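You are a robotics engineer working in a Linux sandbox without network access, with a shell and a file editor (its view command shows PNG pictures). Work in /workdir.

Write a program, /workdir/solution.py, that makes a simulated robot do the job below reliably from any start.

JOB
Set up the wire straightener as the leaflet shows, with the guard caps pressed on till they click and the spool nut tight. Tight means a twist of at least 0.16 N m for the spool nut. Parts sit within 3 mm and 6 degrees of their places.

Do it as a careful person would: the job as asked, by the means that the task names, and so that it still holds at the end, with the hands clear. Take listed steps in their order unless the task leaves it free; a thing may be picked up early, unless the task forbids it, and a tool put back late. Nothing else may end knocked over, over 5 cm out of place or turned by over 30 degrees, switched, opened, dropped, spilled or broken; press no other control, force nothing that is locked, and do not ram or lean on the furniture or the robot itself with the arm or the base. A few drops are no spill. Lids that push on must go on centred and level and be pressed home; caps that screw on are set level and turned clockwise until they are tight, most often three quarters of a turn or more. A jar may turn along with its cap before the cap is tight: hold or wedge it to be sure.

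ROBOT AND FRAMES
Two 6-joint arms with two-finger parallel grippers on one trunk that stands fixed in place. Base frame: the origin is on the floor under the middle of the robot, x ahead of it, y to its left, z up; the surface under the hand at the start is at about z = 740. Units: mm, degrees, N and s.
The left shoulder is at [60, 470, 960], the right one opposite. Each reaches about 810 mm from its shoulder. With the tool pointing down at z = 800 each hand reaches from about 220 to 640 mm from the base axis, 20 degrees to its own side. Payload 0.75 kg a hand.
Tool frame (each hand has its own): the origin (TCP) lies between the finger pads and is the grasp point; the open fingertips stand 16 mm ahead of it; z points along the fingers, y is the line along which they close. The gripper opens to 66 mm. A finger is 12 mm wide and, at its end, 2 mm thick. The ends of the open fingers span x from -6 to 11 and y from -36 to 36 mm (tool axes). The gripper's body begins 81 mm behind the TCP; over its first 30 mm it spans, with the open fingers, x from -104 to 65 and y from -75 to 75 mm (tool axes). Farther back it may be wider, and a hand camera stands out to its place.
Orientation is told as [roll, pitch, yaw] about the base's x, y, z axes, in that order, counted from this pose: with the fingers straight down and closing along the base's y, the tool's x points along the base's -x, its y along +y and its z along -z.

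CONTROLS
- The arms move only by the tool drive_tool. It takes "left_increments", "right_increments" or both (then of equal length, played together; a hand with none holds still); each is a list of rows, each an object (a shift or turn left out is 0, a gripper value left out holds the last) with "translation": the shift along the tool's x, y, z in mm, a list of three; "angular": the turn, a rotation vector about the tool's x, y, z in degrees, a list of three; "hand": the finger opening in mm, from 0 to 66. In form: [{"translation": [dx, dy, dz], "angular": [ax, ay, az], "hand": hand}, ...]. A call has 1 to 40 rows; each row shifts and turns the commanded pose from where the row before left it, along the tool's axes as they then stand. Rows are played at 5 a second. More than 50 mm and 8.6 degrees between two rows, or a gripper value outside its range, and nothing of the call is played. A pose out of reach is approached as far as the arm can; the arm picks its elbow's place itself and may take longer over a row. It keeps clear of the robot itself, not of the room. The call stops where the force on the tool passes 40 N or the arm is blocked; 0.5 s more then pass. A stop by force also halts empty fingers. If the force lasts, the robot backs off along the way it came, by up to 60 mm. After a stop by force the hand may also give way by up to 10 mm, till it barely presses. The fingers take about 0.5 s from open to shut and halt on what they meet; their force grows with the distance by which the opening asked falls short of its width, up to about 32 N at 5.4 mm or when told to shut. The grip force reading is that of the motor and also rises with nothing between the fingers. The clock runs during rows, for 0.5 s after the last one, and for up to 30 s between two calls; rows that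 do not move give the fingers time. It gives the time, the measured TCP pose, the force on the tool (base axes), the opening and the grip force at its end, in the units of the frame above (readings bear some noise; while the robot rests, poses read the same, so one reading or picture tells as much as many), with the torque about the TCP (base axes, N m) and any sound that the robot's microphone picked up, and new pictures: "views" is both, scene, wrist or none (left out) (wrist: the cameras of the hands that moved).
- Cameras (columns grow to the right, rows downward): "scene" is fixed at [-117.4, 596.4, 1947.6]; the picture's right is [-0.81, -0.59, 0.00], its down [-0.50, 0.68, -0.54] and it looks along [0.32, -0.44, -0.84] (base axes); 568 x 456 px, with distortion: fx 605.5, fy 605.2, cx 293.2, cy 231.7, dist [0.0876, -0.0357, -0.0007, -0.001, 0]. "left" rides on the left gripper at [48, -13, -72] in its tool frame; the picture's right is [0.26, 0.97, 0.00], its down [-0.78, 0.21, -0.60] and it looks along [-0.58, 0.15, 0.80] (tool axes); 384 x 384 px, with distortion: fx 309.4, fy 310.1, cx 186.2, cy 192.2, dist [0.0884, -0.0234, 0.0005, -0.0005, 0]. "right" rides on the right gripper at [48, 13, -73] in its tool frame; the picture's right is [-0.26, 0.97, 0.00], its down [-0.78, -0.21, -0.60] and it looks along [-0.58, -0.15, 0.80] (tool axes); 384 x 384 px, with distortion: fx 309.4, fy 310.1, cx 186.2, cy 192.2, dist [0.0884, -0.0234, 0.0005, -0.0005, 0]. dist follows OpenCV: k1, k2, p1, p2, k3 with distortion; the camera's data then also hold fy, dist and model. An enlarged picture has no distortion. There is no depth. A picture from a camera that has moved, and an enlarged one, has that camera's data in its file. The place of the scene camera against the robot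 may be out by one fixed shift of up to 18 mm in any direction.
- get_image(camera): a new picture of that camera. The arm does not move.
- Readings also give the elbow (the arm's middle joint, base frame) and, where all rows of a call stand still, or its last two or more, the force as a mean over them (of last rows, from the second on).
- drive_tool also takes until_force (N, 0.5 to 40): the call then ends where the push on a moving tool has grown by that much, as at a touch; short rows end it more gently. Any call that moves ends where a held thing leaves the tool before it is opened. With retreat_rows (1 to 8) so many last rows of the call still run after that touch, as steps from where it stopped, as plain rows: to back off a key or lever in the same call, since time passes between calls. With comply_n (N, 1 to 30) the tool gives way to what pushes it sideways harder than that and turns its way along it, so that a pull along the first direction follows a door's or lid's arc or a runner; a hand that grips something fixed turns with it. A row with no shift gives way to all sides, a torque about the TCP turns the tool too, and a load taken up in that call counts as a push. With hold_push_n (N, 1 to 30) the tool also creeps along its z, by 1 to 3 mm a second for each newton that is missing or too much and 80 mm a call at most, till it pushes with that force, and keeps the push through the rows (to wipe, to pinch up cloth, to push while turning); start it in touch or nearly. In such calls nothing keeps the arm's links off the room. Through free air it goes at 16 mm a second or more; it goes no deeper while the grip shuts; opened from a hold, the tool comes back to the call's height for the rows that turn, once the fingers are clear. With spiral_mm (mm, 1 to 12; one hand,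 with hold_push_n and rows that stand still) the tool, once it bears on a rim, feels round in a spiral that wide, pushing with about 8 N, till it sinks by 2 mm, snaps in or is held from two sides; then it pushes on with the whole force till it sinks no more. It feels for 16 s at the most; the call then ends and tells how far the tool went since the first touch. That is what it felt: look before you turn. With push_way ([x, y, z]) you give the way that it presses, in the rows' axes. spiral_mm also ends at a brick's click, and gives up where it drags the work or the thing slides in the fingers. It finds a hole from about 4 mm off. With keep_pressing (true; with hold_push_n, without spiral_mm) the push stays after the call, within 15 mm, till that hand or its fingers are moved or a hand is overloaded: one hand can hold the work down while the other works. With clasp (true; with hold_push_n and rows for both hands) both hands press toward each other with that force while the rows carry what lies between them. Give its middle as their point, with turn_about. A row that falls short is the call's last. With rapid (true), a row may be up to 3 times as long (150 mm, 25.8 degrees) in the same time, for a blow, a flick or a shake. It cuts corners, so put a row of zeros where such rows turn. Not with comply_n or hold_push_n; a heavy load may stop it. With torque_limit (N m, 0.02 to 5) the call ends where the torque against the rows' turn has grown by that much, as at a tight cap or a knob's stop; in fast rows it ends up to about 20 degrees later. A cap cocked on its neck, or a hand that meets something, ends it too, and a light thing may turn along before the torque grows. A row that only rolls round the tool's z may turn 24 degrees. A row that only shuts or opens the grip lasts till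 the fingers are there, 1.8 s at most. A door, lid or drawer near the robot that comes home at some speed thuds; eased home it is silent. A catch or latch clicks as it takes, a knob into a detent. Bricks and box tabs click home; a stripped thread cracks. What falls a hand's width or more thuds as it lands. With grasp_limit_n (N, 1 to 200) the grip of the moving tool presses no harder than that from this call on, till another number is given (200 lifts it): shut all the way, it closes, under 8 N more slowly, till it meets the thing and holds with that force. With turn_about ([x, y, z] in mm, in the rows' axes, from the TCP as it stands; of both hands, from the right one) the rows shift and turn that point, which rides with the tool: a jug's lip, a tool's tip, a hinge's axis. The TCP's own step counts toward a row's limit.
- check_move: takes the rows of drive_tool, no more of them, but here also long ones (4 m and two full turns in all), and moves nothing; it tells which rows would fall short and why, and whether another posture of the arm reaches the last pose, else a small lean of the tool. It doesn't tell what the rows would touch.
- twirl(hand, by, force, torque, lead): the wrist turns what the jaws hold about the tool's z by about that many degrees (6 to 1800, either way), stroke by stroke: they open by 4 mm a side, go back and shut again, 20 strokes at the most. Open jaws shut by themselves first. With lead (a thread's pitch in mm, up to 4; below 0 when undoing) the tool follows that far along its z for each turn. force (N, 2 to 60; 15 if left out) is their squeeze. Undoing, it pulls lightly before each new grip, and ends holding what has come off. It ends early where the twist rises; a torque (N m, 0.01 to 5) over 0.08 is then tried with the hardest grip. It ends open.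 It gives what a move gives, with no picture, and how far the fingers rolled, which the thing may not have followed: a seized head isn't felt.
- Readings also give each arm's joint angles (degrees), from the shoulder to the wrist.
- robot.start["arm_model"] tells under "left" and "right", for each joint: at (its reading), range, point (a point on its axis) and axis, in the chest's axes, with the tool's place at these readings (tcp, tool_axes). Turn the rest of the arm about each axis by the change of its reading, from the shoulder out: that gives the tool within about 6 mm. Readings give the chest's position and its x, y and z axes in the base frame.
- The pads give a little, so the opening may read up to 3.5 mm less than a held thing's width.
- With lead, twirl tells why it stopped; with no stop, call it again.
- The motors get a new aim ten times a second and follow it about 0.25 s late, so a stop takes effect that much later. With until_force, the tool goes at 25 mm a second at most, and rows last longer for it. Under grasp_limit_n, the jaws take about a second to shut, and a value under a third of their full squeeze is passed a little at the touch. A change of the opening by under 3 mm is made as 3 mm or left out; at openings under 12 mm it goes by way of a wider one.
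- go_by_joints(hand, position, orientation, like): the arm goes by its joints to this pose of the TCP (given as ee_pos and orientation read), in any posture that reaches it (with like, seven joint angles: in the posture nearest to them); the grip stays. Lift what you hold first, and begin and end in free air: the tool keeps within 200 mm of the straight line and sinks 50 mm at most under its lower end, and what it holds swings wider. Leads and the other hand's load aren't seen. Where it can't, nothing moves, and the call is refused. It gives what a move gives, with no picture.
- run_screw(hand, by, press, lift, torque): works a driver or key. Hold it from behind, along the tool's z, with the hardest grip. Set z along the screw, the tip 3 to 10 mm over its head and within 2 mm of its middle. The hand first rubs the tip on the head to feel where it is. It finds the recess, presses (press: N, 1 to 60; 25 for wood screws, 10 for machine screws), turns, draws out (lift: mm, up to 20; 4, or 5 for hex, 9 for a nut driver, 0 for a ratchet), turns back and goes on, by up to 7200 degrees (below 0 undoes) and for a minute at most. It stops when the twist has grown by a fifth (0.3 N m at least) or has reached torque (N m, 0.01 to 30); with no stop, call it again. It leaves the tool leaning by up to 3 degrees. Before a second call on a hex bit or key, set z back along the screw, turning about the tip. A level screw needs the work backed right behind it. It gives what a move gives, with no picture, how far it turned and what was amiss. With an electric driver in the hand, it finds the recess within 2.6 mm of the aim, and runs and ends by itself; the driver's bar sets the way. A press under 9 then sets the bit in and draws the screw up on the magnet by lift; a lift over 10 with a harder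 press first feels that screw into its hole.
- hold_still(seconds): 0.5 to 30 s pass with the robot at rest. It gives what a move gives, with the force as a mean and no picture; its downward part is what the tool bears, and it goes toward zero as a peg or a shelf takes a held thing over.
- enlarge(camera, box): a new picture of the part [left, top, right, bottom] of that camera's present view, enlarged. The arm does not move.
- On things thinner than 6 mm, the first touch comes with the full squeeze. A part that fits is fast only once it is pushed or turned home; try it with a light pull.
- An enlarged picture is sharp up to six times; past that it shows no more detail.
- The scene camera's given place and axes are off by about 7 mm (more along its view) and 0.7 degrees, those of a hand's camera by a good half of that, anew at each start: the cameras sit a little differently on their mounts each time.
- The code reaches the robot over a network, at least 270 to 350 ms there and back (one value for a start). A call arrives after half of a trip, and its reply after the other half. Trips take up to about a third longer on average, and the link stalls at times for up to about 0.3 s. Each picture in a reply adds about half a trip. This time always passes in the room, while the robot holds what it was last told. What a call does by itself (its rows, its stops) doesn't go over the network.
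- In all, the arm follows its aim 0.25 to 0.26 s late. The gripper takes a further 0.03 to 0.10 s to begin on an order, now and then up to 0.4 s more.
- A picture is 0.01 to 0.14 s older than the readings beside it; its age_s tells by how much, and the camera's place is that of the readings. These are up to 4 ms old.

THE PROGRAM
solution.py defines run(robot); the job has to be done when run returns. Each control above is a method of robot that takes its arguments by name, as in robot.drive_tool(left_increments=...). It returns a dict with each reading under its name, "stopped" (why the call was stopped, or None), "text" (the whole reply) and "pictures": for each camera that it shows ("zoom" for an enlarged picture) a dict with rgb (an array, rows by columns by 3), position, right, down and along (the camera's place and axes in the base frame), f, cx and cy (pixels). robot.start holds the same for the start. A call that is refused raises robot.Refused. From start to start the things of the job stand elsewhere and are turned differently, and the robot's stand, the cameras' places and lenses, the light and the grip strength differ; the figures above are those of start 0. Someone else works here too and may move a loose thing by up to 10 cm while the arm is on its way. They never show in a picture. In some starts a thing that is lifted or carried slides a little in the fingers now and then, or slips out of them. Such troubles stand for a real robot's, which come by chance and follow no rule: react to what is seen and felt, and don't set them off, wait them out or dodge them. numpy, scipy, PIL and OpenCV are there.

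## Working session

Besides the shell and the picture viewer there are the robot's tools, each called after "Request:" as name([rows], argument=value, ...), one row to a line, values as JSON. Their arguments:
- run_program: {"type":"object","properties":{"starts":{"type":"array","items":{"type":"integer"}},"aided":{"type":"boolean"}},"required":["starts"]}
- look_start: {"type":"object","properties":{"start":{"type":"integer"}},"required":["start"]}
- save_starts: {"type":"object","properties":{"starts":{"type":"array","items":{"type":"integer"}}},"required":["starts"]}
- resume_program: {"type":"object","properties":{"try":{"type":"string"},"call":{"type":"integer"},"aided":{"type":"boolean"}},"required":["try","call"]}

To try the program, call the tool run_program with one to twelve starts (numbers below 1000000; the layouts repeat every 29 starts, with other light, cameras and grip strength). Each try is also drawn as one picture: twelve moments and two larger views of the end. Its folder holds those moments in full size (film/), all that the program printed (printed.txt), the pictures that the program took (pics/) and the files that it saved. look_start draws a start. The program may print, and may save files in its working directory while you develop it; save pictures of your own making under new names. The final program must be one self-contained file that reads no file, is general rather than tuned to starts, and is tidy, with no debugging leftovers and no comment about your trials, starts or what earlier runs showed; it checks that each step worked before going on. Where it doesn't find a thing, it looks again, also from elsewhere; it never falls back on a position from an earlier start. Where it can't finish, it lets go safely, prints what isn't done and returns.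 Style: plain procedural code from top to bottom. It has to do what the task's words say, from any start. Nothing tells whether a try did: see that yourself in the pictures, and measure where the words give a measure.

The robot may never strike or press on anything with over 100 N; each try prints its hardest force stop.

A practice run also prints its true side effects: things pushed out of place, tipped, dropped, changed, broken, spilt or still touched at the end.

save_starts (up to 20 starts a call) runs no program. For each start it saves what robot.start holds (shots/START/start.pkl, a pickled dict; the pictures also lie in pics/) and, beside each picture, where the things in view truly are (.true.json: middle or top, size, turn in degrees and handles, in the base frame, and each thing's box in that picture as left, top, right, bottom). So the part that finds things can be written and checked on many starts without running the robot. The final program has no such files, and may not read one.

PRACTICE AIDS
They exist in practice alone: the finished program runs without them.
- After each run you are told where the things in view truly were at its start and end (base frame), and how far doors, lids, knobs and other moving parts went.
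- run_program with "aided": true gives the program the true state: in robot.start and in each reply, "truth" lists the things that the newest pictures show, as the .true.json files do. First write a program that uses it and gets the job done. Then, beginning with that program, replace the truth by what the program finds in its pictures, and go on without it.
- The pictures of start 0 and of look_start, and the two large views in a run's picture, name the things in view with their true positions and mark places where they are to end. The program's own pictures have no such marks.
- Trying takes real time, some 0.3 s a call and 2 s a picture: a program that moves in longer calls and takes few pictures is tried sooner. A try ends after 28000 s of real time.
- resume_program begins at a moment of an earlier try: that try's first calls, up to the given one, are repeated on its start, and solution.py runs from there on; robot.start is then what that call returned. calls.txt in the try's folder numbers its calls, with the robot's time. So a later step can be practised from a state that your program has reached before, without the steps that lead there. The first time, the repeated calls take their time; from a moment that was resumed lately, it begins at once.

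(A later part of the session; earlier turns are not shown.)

Request:
run_program(starts=[1102,1103,1104,1105,1106,1107,1108,1109,1110,1111,1122,1125])

```text
start 1102: the program ran to its end; ended at 970 s after 488 calls; force stops 0; side effects: none; picture: runs/038_start1102/film.png
truly, at the start (base frame, mm): straightener base middle [332.0, -13.0, 779.0], turned 93.0 degrees; brake ring middle [337.0, 426.0, 752.0], turned 108.0 degrees; wire spool middle [445.0, 263.0, 766.0], turned -169.0 degrees; brass roller middle [367.0, -300.0, 758.0], turned -170.0 degrees; nylon roller middle [303.0, -308.0, 758.0], turned -138.0 degrees; brass roller middle [351.0, -347.0, 758.0], turned -76.0 degrees; nylon roller middle [416.0, -367.0, 758.0], turned 15.0 degrees; brass roller middle [319.0, -375.0, 758.0], turned -148.0 degrees; roller guard middle [472.0, -329.0, 764.0], turned -77.0 degrees; wire guide middle [305.0, 282.0, 773.0], turned -92.0 degrees; wire guide middle [303.0, 217.0, 773.0], turned -92.0 degrees; spool nut middle [499.0, 374.0, 757.0], turned -167.0 degrees; guard cap middle [528.0, 255.0, 748.0], turned 25.0 degrees; guard cap middle [278.0, 188.0, 757.0], turned -75.0 degrees; spool board middle [381.0, 299.0, 751.0], turned -92.0 degrees; roller board middle [394.0, -347.0, 750.0], turned -77.0 degrees
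truly, at the end (base frame, mm): straightener base middle [332.0, -13.0, 779.0], turned 93.0 degrees; brake ring middle [338.0, -137.0, 764.0], turned -87.0 degrees; wire spool middle [338.0, -138.0, 786.0], turned -99.0 degrees; brass roller middle [320.0, 19.0, 781.0], turned -112.0 degrees; brass roller middle [318.0, 62.0, 781.0], turned -7.0 degrees; brass roller middle [322.0, -25.0, 781.0], turned -91.0 degrees; roller guard middle [331.0, 20.0, 794.0], turned -87.0 degrees; wire guide middle [335.0, -85.0, 769.0], turned -87.0 degrees; wire guide middle [324.0, 130.0, 769.0], turned -87.0 degrees; spool nut middle [338.0, -138.0, 812.0], turned -74.0 degrees; guard cap middle [316.0, -54.0, 806.0], turned -43.0 degrees; guard cap middle [345.0, 92.0, 806.0], turned -164.0 degrees; roller board middle [394.0, -347.0, 750.0], turned -77.0 degrees; spool board middle [381.0, 300.0, 751.0], turned -92.0 degrees
The wire straightener is set up.

start 1103: the program ran to its end; ended at 1149 s after 604 calls; force stops 1, the hardest at 40 N; side effects: none; picture: runs/038_start1103/film.png
truly, at the start (base frame, mm): straightener base middle [453.0, -59.0, 779.0], turned 134.0 degrees; brake ring middle [548.0, 141.0, 754.0], turned -158.0 degrees; wire spool middle [519.0, 238.0, 766.0], turned -112.0 degrees; brass roller middle [406.0, -310.0, 758.0], turned -38.0 degrees; nylon roller middle [314.0, -421.0, 749.0], turned -175.0 degrees; brass roller middle [421.0, -231.0, 750.0], turned -179.0 degrees; brass roller middle [327.0, -341.0, 758.0], turned 77.0 degrees; roller guard middle [525.0, -370.0, 764.0], turned -90.0 degrees; wire guide middle [370.0, 240.0, 773.0], turned -90.0 degrees; wire guide middle [370.0, 175.0, 773.0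], turned -90.0 degrees; spool nut middle [502.0, 393.0, 749.0], turned 95.0 degrees; guard cap middle [561.0, 351.0, 757.0], turned 1.0 degrees; guard cap middle [488.0, 336.0, 757.0], turned 18.0 degrees; spool board middle [445.0, 260.0, 751.0], turned -90.0 degrees; roller board middle [445.0, -370.0, 750.0], turned -90.0 degrees
truly, at the end (base frame, mm): straightener base middle [452.0, -60.0, 779.0], turned 133.0 degrees; brake ring middle [537.0, -151.0, 764.0], turned -88.0 degrees; wire spool middle [538.0, -152.0, 786.0], turned -148.0 degrees; roller guard middle [431.0, -37.0, 794.0], turned 133.0 degrees; wire guide middle [501.0, -113.0, 769.0], turned -47.0 degrees; wire guide middle [355.0, 44.0, 769.0], turned -48.0 degrees; spool nut middle [537.0, -152.0, 812.0], turned 7.0 degrees; guard cap middle [395.0, 28.0, 806.0], turned -33.0 degrees; guard cap middle [466.0, -102.0, 806.0], turned -8.0 degrees; roller board middle [445.0, -370.0, 750.0], turned -90.0 degrees; spool board middle [444.0, 261.0, 751.0], turned -90.0 degrees
The wire straightener is set up.

start 1104: the program ran to its end; ended at 897 s after 475 calls; force stops 0; side effects: none; picture: runs/038_start1104/film.png
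truly, at the start (base frame, mm): straightener base middle [325.0, -7.0, 779.0], turned -102.0 degrees; brake ring middle [360.0, 424.0, 753.0], turned -9.0 degrees; wire spool middle [516.0, 422.0, 763.0], turned 176.0 degrees; brass roller middle [339.0, -331.0, 758.0], turned 29.0 degrees; nylon roller middle [451.0, -210.0, 758.0], turned 80.0 degrees; brass roller middle [400.0, -293.0, 758.0], turned 125.0 degrees; nylon roller middle [441.0, -470.0, 750.0], turned -5.0 degrees; brass roller middle [325.0, -283.0, 758.0], turned -88.0 degrees; roller guard middle [476.0, -326.0, 764.0], turned -89.0 degrees; wire guide middle [317.0, 277.0, 773.0], turned -85.0 degrees; wire guide middle [323.0, 212.0, 773.0], turned -85.0 degrees; spool nut middle [409.0, 354.0, 757.0], turned -174.0 degrees; guard cap middle [458.0, 302.0, 757.0], turned -9.0 degrees; guard cap middle [282.0, 303.0, 757.0], turned 150.0 degrees; roller board middle [396.0, -327.0, 750.0], turned -89.0 degrees; spool board middle [390.0, 303.0, 751.0], turned -85.0 degrees
truly, at the end (base frame, mm): straightener base middle [325.0, -7.0, 779.0], turned -101.0 degrees; brake ring middle [349.0, 115.0, 764.0], turned -134.0 degrees; wire spool middle [349.0, 116.0, 786.0], turned 97.0 degrees; roller guard middle [318.0, -38.0, 794.0], turned -101.0 degrees; wire guide middle [296.0, -147.0, 769.0], turned 78.0 degrees; wire guide middle [339.0, 63.0, 769.0], turned -101.0 degrees; spool nut middle [349.0, 115.0, 812.0], turned 133.0 degrees; guard cap middle [350.0, 29.0, 806.0], turned -33.0 degrees; guard cap middle [286.0, -105.0, 806.0], turned 108.0 degrees; roller board middle [396.0, -327.0, 750.0], turned -89.0 degrees; spool board middle [390.0, 303.0, 751.0], turned -85.0 degrees
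The wire straightener is set up.

start 1105: the program ran to its end; ended at 1082 s after 569 calls; force stops 0; side effects: none; picture: runs/038_start1105/film.png
truly, at the start (base frame, mm): straightener base middle [575.0, 15.0, 779.0], turned -44.0 degrees; brake ring middle [460.0, 416.0, 750.0], turned -162.0 degrees; wire spool middle [730.0, 408.0, 763.0], turned 14.0 degrees; brass roller middle [568.0, -234.0, 758.0], turned -42.0 degrees; nylon roller middle [490.0, -249.0, 758.0], turned -102.0 degrees; brass roller middle [546.0, -277.0, 758.0], turned -125.0 degrees; nylon roller middle [519.0, -421.0, 758.0], turned -171.0 degrees; brass roller middle [605.0, -385.0, 758.0], turned 43.0 degrees; roller guard middle [670.0, -358.0, 764.0], turned -98.0 degrees; wire guide middle [520.0, 290.0, 773.0], turned -90.0 degrees; wire guide middle [520.0, 225.0, 773.0], turned -90.0 degrees; spool nut middle [462.0, 263.0, 749.0], turned -1.0 degrees; guard cap middle [562.0, 259.0, 757.0], turned 19.0 degrees; guard cap middle [646.0, 357.0, 757.0], turned 80.0 degrees; roller board middle [591.0, -347.0, 750.0], turned -98.0 degrees; spool board middle [595.0, 310.0, 751.0], turned -90.0 degrees
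truly, at the end (base frame, mm): straightener base middle [518.0, -29.0, 779.0], turned -71.0 degrees; brake ring middle [478.0, 90.0, 764.0], turned -87.0 degrees; wire spool middle [477.0, 90.0, 786.0], turned -105.0 degrees; roller guard middle [528.0, -60.0, 794.0], turned -71.0 degrees; wire guide middle [564.0, -164.0, 769.0], turned -71.0 degrees; wire guide middle [495.0, 40.0, 769.0], turned -71.0 degrees; spool nut middle [478.0, 90.0, 812.0], turned -49.0 degrees; guard cap middle [522.0, 15.0, 806.0], turned -3.0 degrees; guard cap middle [534.0, -133.0, 806.0], turned 36.0 degrees; spool board middle [594.0, 310.0, 751.0], turned -90.0 degrees; roller board middle [591.0, -347.0, 750.0], turned -98.0 degrees
The wire straightener is set up.

start 1106: the program ran to its end; ended at 1212 s after 598 calls; force stops 0; side effects: none; picture: runs/038_start1106/film.png
truly, at the start (base frame, mm): straightener base middle [562.0, -17.0, 779.0], turned -53.0 degrees; brake ring middle [593.0, 223.0, 754.0], turned 4.0 degrees; wire spool middle [649.0, 368.0, 766.0], turned -84.0 degrees; brass roller middle [569.0, -201.0, 758.0], turned -85.0 degrees; nylon roller middle [545.0, -407.0, 758.0], turned 115.0 degrees; brass roller middle [550.0, -335.0, 758.0], turned 142.0 degrees; nylon roller middle [525.0, -452.0, 749.0], turned 122.0 degrees; brass roller middle [654.0, -434.0, 758.0], turned 28.0 degrees; roller guard middle [656.0, -315.0, 764.0], turned -91.0 degrees; wire guide middle [506.0, 288.0, 773.0], turned -79.0 degrees; wire guide middle [518.0, 224.0, 773.0], turned -79.0 degrees; spool nut middle [690.0, 442.0, 751.0], turned 35.0 degrees; guard cap middle [688.0, 313.0, 757.0], turned -177.0 degrees; guard cap middle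 [476.0, 419.0, 757.0], turned -173.0 degrees; spool board middle [576.0, 322.0, 751.0], turned -79.0 degrees
truly, at the end (base frame, mm): straightener base middle [512.0, -68.0, 779.0], turned -32.0 degrees; brake ring middle [406.0, -3.0, 764.0], turned -27.0 degrees; wire spool middle [406.0, -3.0, 786.0], turned -128.0 degrees; brass roller middle [545.0, -76.0, 781.0], turned -95.0 degrees; brass roller middle [583.0, -100.0, 781.0], turned 127.0 degrees; brass roller middle [508.0, -53.0, 781.0], turned 113.0 degrees; roller guard middle [539.0, -85.0, 794.0], turned 148.0 degrees; wire guide middle [634.0, -143.0, 769.0], turned -32.0 degrees; wire guide middle [451.0, -31.0, 769.0], turned -31.0 degrees; spool nut middle [406.0, -3.0, 812.0], turned -33.0 degrees; guard cap middle [488.0, -32.0, 806.0], turned 163.0 degrees; guard cap middle [591.0, -138.0, 806.0], turned 22.0 degrees; spool board middle [575.0, 322.0, 751.0], turned -79.0 degrees; roller board middle [576.0, -313.0, 750.0], turned -91.0 degrees
The wire straightener is set up.

start 1107: the program ran to its end; ended at 1159 s after 629 calls; force stops 0; side effects: none; picture: runs/038_start1107/film.png
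truly, at the start (base frame, mm): straightener base middle [490.0, -28.0, 779.0], turned 148.0 degrees; brake ring middle [587.0, 375.0, 753.0], turned -125.0 degrees; wire spool middle [447.0, 327.0, 766.0], turned 114.0 degrees; brass roller middle [497.0, -184.0, 749.0], turned 178.0 degrees; nylon roller middle [477.0, -421.0, 758.0], turned -50.0 degrees; brass roller middle [452.0, -187.0, 753.0], turned 107.0 degrees; nylon roller middle [510.0, -225.0, 758.0], turned 108.0 degrees; brass roller middle [383.0, -187.0, 749.0], turned -131.0 degrees; roller guard middle [575.0, -320.0, 764.0], turned -90.0 degrees; wire guide middle [384.0, 285.0, 773.0], turned -93.0 degrees; wire guide middle [380.0, 220.0, 773.0], turned -93.0 degrees; spool nut middle [380.0, 344.0, 757.0], turned -84.0 degrees; guard cap middle [530.0, 196.0, 757.0], turned -26.0 degrees; guard cap middle [425.0, 256.0, 757.0], turned -57.0 degrees; roller board middle [495.0, -320.0, 750.0], turned -90.0 degrees; spool board middle [459.0, 301.0, 751.0], turned -93.0 degrees
truly, at the end (base frame, mm): straightener base middle [473.0, -52.0, 779.0], turned 137.0 degrees; wire spool middle [563.0, -138.0, 786.0], turned 73.0 degrees; roller guard middle [449.0, -30.0, 794.0], turned 137.0 degrees; wire guide middle [525.0, -102.0, 769.0], turned -43.0 degrees; wire guide middle [369.0, 46.0, 769.0], turned -43.0 degrees; spool nut middle [563.0, -138.0, 812.0], turned -103.0 degrees; guard cap middle [489.0, -93.0, 806.0], turned -71.0 degrees; guard cap middle [409.0, 32.0, 806.0], turned -101.0 degrees; spool board middle [458.0, 302.0, 751.0], turned -93.0 degrees; roller board middle [495.0, -320.0, 750.0], turned -90.0 degrees
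The wire straightener is set up.

start 1108: the program ran to its end; ended at 1112 s after 599 calls; force stops 0; side effects: none; picture: runs/038_start1108/film.png
truly, at the start (base frame, mm): straightener base middle [504.0, 0.0, 779.0], turned -112.0 degrees; brake ring middle [518.0, 360.0, 754.0], turned -49.0 degrees; wire spool middle [600.0, 447.0, 762.0], turned 13.0 degrees; brass roller middle [538.0, -247.0, 758.0], turned 25.0 degrees; nylon roller middle [550.0, -453.0, 749.0], turned 6.0 degrees; brass roller middle [560.0, -337.0, 758.0], turned -22.0 degrees; nylon roller middle [479.0, -239.0, 758.0], turned 37.0 degrees; brass roller middle [689.0, -460.0, 750.0], turned -174.0 degrees; roller guard middle [675.0, -320.0, 764.0], turned -90.0 degrees; wire guide middle [520.0, 290.0, 773.0], turned -90.0 degrees; wire guide middle [520.0, 225.0, 773.0], turned -90.0 degrees; spool nut middle [685.0, 438.0, 752.0], turned 17.0 degrees; guard cap middle [647.0, 216.0, 757.0], turned 16.0 degrees; guard cap middle [462.0, 293.0, 748.0], turned -32.0 degrees; spool board middle [595.0, 310.0, 751.0], turned -90.0 degrees; roller board middle [595.0, -320.0, 750.0], turned -90.0 degrees
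truly, at the end (base frame, mm): straightener base middle [479.0, 17.0, 779.0], turned -123.0 degrees; brake ring middle [547.0, 122.0, 764.0], turned -76.0 degrees; wire spool middle [546.0, 122.0, 786.0], turned -70.0 degrees; roller guard middle [461.0, -9.0, 794.0], turned -123.0 degrees; wire guide middle [400.0, -102.0, 769.0], turned -123.0 degrees; wire guide middle [518.0, 78.0, 769.0], turned -123.0 degrees; spool nut middle [547.0, 122.0, 812.0], turned -81.0 degrees; guard cap middle [515.0, 41.0, 806.0], turned -19.0 degrees; guard cap middle [407.0, -60.0, 806.0], turned -86.0 degrees; spool board middle [594.0, 310.0, 751.0], turned -90.0 degrees; roller board middle [595.0, -320.0, 750.0], turned -90.0 degrees
The wire straightener is set up.

start 1109: the program ran to its end; ended at 1013 s after 499 calls; force stops 0; side effects: none; picture: runs/038_start1109/film.png
truly, at the start (base frame, mm): straightener base middle [501.0, 3.0, 779.0], turned -85.0 degrees; brake ring middle [612.0, 206.0, 752.0], turned -134.0 degrees; wire spool middle [552.0, 334.0, 766.0], turned 161.0 degrees; brass roller middle [500.0, -219.0, 758.0], turned 74.0 degrees; nylon roller middle [456.0, -359.0, 758.0], turned 4.0 degrees; brass roller middle [493.0, -282.0, 758.0], turned -153.0 degrees; nylon roller middle [459.0, -417.0, 758.0], turned 105.0 degrees; brass roller middle [510.0, -454.0, 749.0], turned 140.0 degrees; roller guard middle [575.0, -320.0, 764.0], turned -90.0 degrees; wire guide middle [419.0, 303.0, 773.0], turned -94.0 degrees; wire guide middle [414.0, 238.0, 773.0], turned -94.0 degrees; spool nut middle [390.0, 444.0, 757.0], turned 81.0 degrees; guard cap middle [448.0, 218.0, 757.0], turned -21.0 degrees; guard cap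 middle [530.0, 279.0, 757.0], turned -173.0 degrees; roller board middle [495.0, -320.0, 750.0], turned -90.0 degrees; spool board middle [495.0, 318.0, 751.0], turned -94.0 degrees
truly, at the end (base frame, mm): straightener base middle [501.0, 3.0, 779.0], turned -85.0 degrees; brake ring middle [489.0, 127.0, 764.0], turned -171.0 degrees; wire spool middle [489.0, 128.0, 786.0], turned -41.0 degrees; nylon roller middle [495.0, -52.0, 781.0], turned 2.0 degrees; nylon roller middle [491.0, -8.0, 781.0], turned -75.0 degrees; brass roller middle [510.0, 16.0, 781.0], turned -88.0 degrees; roller guard middle [503.0, -30.0, 794.0], turned -85.0 degrees; wire guide middle [514.0, -140.0, 769.0], turned -85.0 degrees; wire guide middle [494.0, 74.0, 769.0], turned -85.0 degrees; spool nut middle [489.0, 127.0, 812.0], turned 42.0 degrees; guard cap middle [492.0, -102.0, 806.0], turned -93.0 degrees; guard cap middle [515.0, 44.0, 806.0], turned 153.0 degrees; spool board middle [495.0, 318.0, 751.0], turned -94.0 degrees; roller board middle [495.0, -320.0, 750.0], turned -90.0 degrees
The wire straightener is set up.

start 1110: the program ran to its end; ended at 1110 s after 562 calls; force stops 0; side effects: none; picture: runs/038_start1110/film.png
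truly, at the start (base frame, mm): straightener base middle [398.0, -4.0, 779.0], turned -73.0 degrees; brake ring middle [520.0, 271.0, 752.0], turned -21.0 degrees; wire spool middle [307.0, 428.0, 766.0], turned 117.0 degrees; brass roller middle [333.0, -182.0, 750.0], turned -180.0 degrees; nylon roller middle [375.0, -399.0, 758.0], turned -45.0 degrees; brass roller middle [379.0, -255.0, 758.0], turned 113.0 degrees; nylon roller middle [322.0, -452.0, 753.0], turned -147.0 degrees; brass roller middle [349.0, -354.0, 758.0], turned 111.0 degrees; roller guard middle [475.0, -320.0, 764.0], turned -90.0 degrees; wire guide middle [320.0, 290.0, 773.0], turned -90.0 degrees; wire guide middle [320.0, 225.0, 773.0], turned -90.0 degrees; spool nut middle [428.0, 320.0, 757.0], turned -74.0 degrees; guard cap middle [424.0, 162.0, 748.0], turned 114.0 degrees; guard cap middle [428.0, 445.0, 748.0], turned -88.0 degrees; spool board middle [395.0, 310.0, 751.0], turned -90.0 degrees; roller board middle [395.0, -320.0, 750.0], turned -90.0 degrees
truly, at the end (base frame, mm): straightener base middle [397.0, -4.0, 779.0], turned -72.0 degrees; brake ring middle [360.0, 115.0, 764.0], turned -44.0 degrees; wire spool middle [360.0, 115.0, 786.0], turned 107.0 degrees; roller guard middle [407.0, -35.0, 794.0], turned -73.0 degrees; wire guide middle [440.0, -140.0, 769.0], turned -72.0 degrees; wire guide middle [376.0, 64.0, 769.0], turned -72.0 degrees; spool nut middle [360.0, 115.0, 812.0], turned -79.0 degrees; guard cap middle [403.0, 39.0, 806.0], turned 8.0 degrees; guard cap middle [412.0, -109.0, 806.0], turned -106.0 degrees; spool board middle [395.0, 310.0, 751.0], turned -90.0 degrees; roller board middle [395.0, -320.0, 750.0], turned -90.0 degrees
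The wire straightener is set up.

start 1111: the program ran to its end; ended at 1031 s after 539 calls; force stops 0; side effects: none; picture: runs/038_start1111/film.png
truly, at the start (base frame, mm): straightener base middle [458.0, -40.0, 779.0], turned -3.0 degrees; brake ring middle [591.0, 218.0, 754.0], turned -22.0 degrees; wire spool middle [567.0, 305.0, 766.0], turned 178.0 degrees; brass roller middle [449.0, -231.0, 750.0], turned -4.0 degrees; nylon roller middle [386.0, -390.0, 758.0], turned 61.0 degrees; brass roller middle [486.0, -330.0, 758.0], turned -174.0 degrees; nylon roller middle [363.0, -253.0, 749.0], turned -77.0 degrees; brass roller middle [455.0, -417.0, 758.0], turned -15.0 degrees; roller guard middle [575.0, -370.0, 764.0], turned -90.0 degrees; wire guide middle [416.0, 217.0, 773.0], turned -100.0 degrees; wire guide middle [405.0, 153.0, 773.0], turned -100.0 degrees; spool nut middle [567.0, 161.0, 757.0], turned -146.0 degrees; guard cap middle [515.0, 215.0, 757.0], turned -64.0 degrees; roller board middle [495.0, -370.0, 750.0], turned -90.0 degrees; spool board middle [494.0, 224.0, 751.0], turned -100.0 degrees
truly, at the end (base frame, mm): straightener base middle [444.0, -68.0, 779.0], turned -16.0 degrees; brake ring middle [324.0, -34.0, 764.0], turned -62.0 degrees; wire spool middle [324.0, -34.0, 786.0], turned 137.0 degrees; roller guard middle [475.0, -77.0, 794.0], turned 164.0 degrees; wire guide middle [375.0, -48.0, 769.0], turned -16.0 degrees; wire guide middle [582.0, -107.0, 769.0], turned -16.0 degrees; spool nut middle [324.0, -34.0, 812.0], turned -171.0 degrees; guard cap middle [539.0, -114.0, 806.0], turned -70.0 degrees; guard cap middle [411.0, -40.0, 806.0], turned -114.0 degrees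; roller board middle [495.0, -370.0, 750.0], turned -90.0 degrees; spool board middle [493.0, 225.0, 751.0], turned -100.0 degrees
The wire straightener is set up.

start 1122: the program ran to its end; ended at 1024 s after 526 calls; force stops 0; side effects: none; picture: runs/038_start1122/film.png
truly, at the start (base frame, mm): straightener base middle [486.0, -12.0, 779.0], turned -78.0 degrees; brake ring middle [489.0, 431.0, 754.0], turned 138.0 degrees; wire spool middle [367.0, 420.0, 763.0], turned 46.0 degrees; brass roller middle [427.0, -225.0, 758.0], turned -77.0 degrees; nylon roller middle [399.0, -452.0, 749.0], turned 92.0 degrees; brass roller middle [493.0, -208.0, 758.0], turned 3.0 degrees; nylon roller middle [364.0, -297.0, 753.0], turned 21.0 degrees; brass roller middle [379.0, -212.0, 758.0], turned -118.0 degrees; roller guard middle [575.0, -320.0, 764.0], turned -90.0 degrees; wire guide middle [417.0, 294.0, 773.0], turned -94.0 degrees; wire guide middle [412.0, 229.0, 773.0], turned -94.0 degrees; spool nut middle [513.0, 270.0, 757.0], turned 72.0 degrees; guard cap middle [597.0, 386.0, 757.0], turned -123.0 degrees; guard cap middle [542.0, 439.0, 749.0], turned 11.0 degrees; spool board middle [493.0, 309.0, 751.0], turned -94.0 degrees; roller board middle [495.0, -320.0, 750.0], turned -90.0 degrees
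truly, at the end (base frame, mm): straightener base middle [484.0, -12.0, 779.0], turned -77.0 degrees; wire spool middle [456.0, 109.0, 786.0], turned 44.0 degrees; roller guard middle [491.0, -44.0, 794.0], turned 103.0 degrees; wire guide middle [516.0, -151.0, 769.0], turned -77.0 degrees; wire guide middle [468.0, 58.0, 769.0], turned -77.0 degrees; spool nut middle [456.0, 110.0, 812.0], turned 52.0 degrees; guard cap middle [490.0, -117.0, 806.0], turned 157.0 degrees; guard cap middle [493.0, 31.0, 806.0], turned -15.0 degrees; roller board middle [495.0, -320.0, 750.0], turned -90.0 degrees; spool board middle [491.0, 309.0, 751.0], turned -95.0 degrees
The wire straightener is set up.

start 1125: the program ran to its end; ended at 1031 s after 535 calls; force stops 0; side effects: none; picture: runs/038_start1125/film.png
truly, at the start (base frame, mm): straightener base middle [492.0, -56.0, 779.0], turned -42.0 degrees; brake ring middle [506.0, 290.0, 754.0], turned 174.0 degrees; wire spool middle [616.0, 242.0, 763.0], turned 104.0 degrees; brass roller middle [432.0, -237.0, 749.0], turned 10.0 degrees; nylon roller middle [361.0, -369.0, 749.0], turned -63.0 degrees; brass roller middle [482.0, -300.0, 758.0], turned 67.0 degrees; nylon roller middle [523.0, -229.0, 750.0], turned -180.0 degrees; brass roller middle [482.0, -510.0, 750.0], turned -180.0 degrees; roller guard middle [575.0, -370.0, 764.0], turned -90.0 degrees; wire guide middle [404.0, 246.0, 773.0], turned -98.0 degrees; wire guide middle [395.0, 182.0, 773.0], turned -98.0 degrees; spool nut middle [377.0, 399.0, 751.0], turned 76.0 degrees; guard cap middle [501.0, 134.0, 757.0], turned 108.0 degrees; guard cap middle [445.0, 257.0, 757.0], turned 108.0 degrees; roller board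 middle [495.0, -370.0, 750.0], turned -90.0 degrees; spool board middle [481.0, 256.0, 751.0], turned -98.0 degrees
truly, at the end (base frame, mm): straightener base middle [491.0, -55.0, 779.0], turned -41.0 degrees; brake ring middle [397.0, 28.0, 764.0], turned 143.0 degrees; wire spool middle [397.0, 28.0, 786.0], turned 76.0 degrees; roller guard middle [515.0, -77.0, 794.0], turned 139.0 degrees; wire guide middle [598.0, -150.0, 769.0], turned -41.0 degrees; wire guide middle [437.0, -7.0, 769.0], turned -41.0 degrees; spool nut middle [397.0, 28.0, 812.0], turned -77.0 degrees; guard cap middle [472.0, -15.0, 806.0], turned 94.0 degrees; guard cap middle [557.0, -137.0, 806.0], turned 53.0 degrees; roller board middle [495.0, -370.0, 750.0], turned -90.0 degrees; spool board middle [479.0, 256.0, 751.0], turned -98.0 degrees
The wire straightener is set up.
```

```bash
cd /workdir && cmp solution.py tmp/final_d.py && echo same && wc -l solution.py && ls runs | tail -15 && ls runs/038_start1125
```

```text
same
1969 solution.py
037_start1017
037_start1022
037_start1025
038_start1102
038_start1103
038_start1104
038_start1105
038_start1106
038_start1107
038_start1108
038_start1109
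038_start1110
038_start1111
038_start1122
038_start1125
calls.txt
film
film.png
pics
printed.txt
solution.py
```

```bash
cd /workdir && for d in runs/038_*; do echo "== $d"; cat $d/printed.txt | tail -5; done
```

```text
== runs/038_start1102
The wire straightener is set up.
== runs/038_start1103
The wire straightener is set up.
== runs/038_start1104
The wire straightener is set up.
== runs/038_start1105
The wire straightener is set up.
== runs/038_start1106
The wire straightener is set up.
== runs/038_start1107
The wire straightener is set up.
== runs/038_start1108
The wire straightener is set up.
== runs/038_start1109
The wire straightener is set up.
== runs/038_start1110
The wire straightener is set up.
== runs/038_start1111
The wire straightener is set up.
== runs/038_start1122
The wire straightener is set up.
== runs/038_start1125
The wire straightener is set up.
```

View /workdir/runs/038_start1125/film.png

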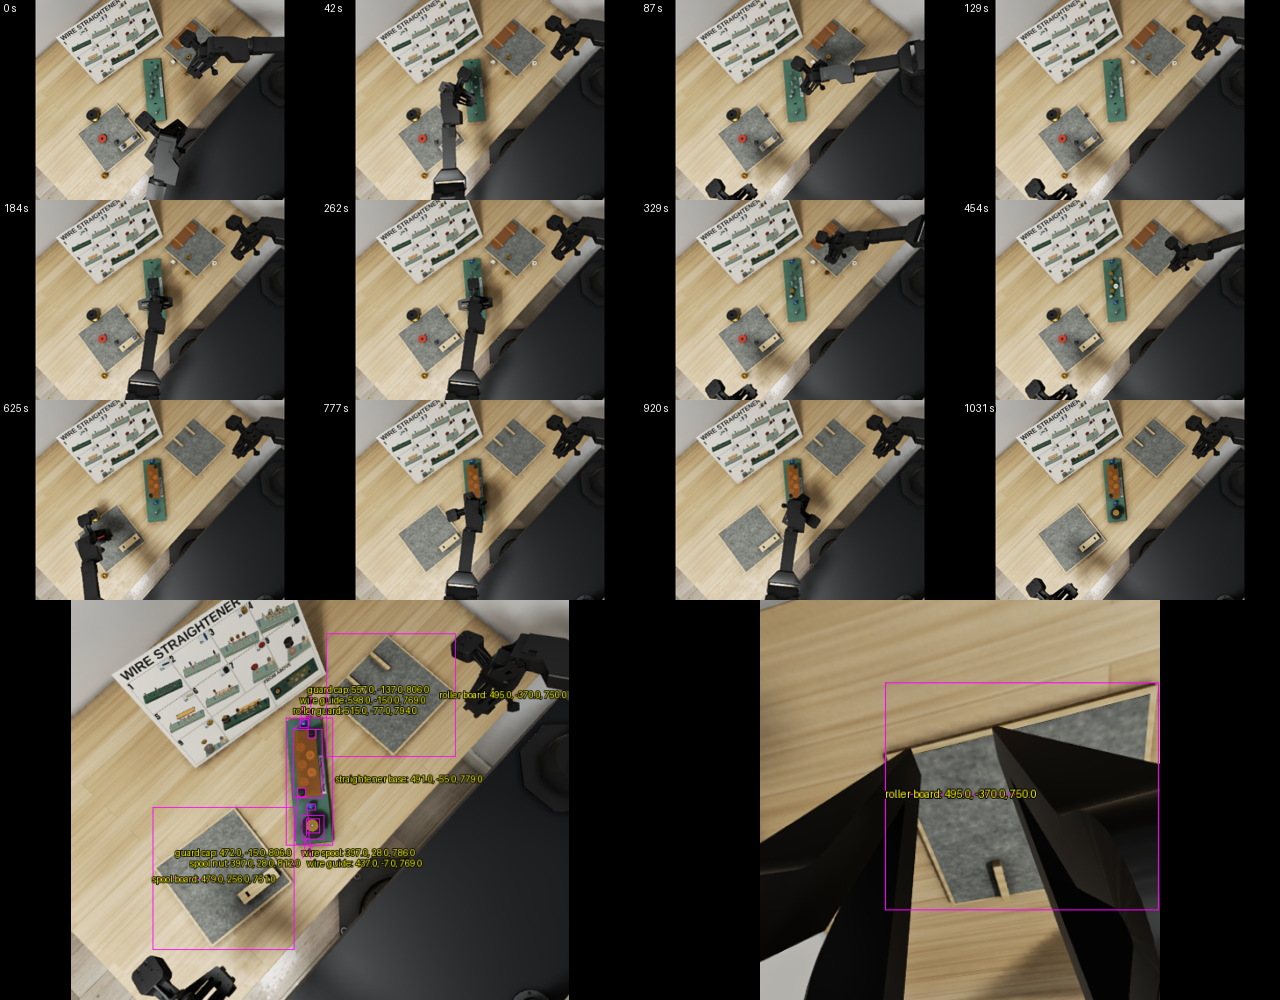

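```bash
cd /workdir && cmp solution.py runs/038_start1125/solution.py && echo "same as tried"; grep -nE "open\(|np\.load|pickle|imwrite|imread|truth|start [0-9]|TODO|debug" solution.py; grep -nE "^import|^from" solution.py; grep -n "print(" solution.py; sed -n 1,40p solution.py
```

```text
same as tried
9:import re
11:import cv2
12:import numpy as np
13:from scipy.optimize import least_squares
14:from scipy.spatial import ConvexHull
15:from scipy.spatial.transform import Rotation
1936:        print("The base or the boards with the parts were not found.")
1963:        print("The work had to stop:", trouble)
1967:        print("The hands could not be withdrawn:", trouble)
1969:    print("Not done: " + ", ".join(undone) + "." if undone else "The wire straightener is set up.")
"""Sets up the wire straightener: guides, rollers, guard, caps, brake ring, spool and nut.

The hand cameras find the base and the parts by fitting edge models of them. The arms are calibrated on the base first,
since their readings are some degrees off. Each part is then taken, carried to its seat, felt into place and checked.

Units are mm, N and radians. A pose is a 4 x 4 matrix in the robot's frame unless told otherwise; "the base" is always
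that of the straightener.
"""
import re

import cv2
import numpy as np
from scipy.optimize import least_squares
from scipy.spatial import ConvexHull
from scipy.spatial.transform import Rotation

DEG = np.pi / 180
UP = np.array([0.0, 0.0, 1.0])
# heights of the table, of the boards that the parts lie on, of the base's plate and of the rails under the guard
TABLE, BOARD, PLATE, RAILS = 740.0, 749.0, 758.0, 761.0

# what has been learned so far about each arm and about the things on the table
ARMS = {}
SCENE = {}


# ---------------------------------------------------------------- geometry

def unit(v):
    v = np.asarray(v, float)
    return v / (np.linalg.norm(v, axis=-1, keepdims=True) + 1e-12)


def frame(rot=np.eye(3), pos=(0, 0, 0)):
    pos = np.asarray(pos, float)
    out = np.zeros(np.broadcast_shapes(rot.shape[:-2], pos.shape[:-1]) + (4, 4))
    out[..., :3, :3], out[..., :3, 3], out[..., 3, 3] = rot, pos, 1
    return out
```

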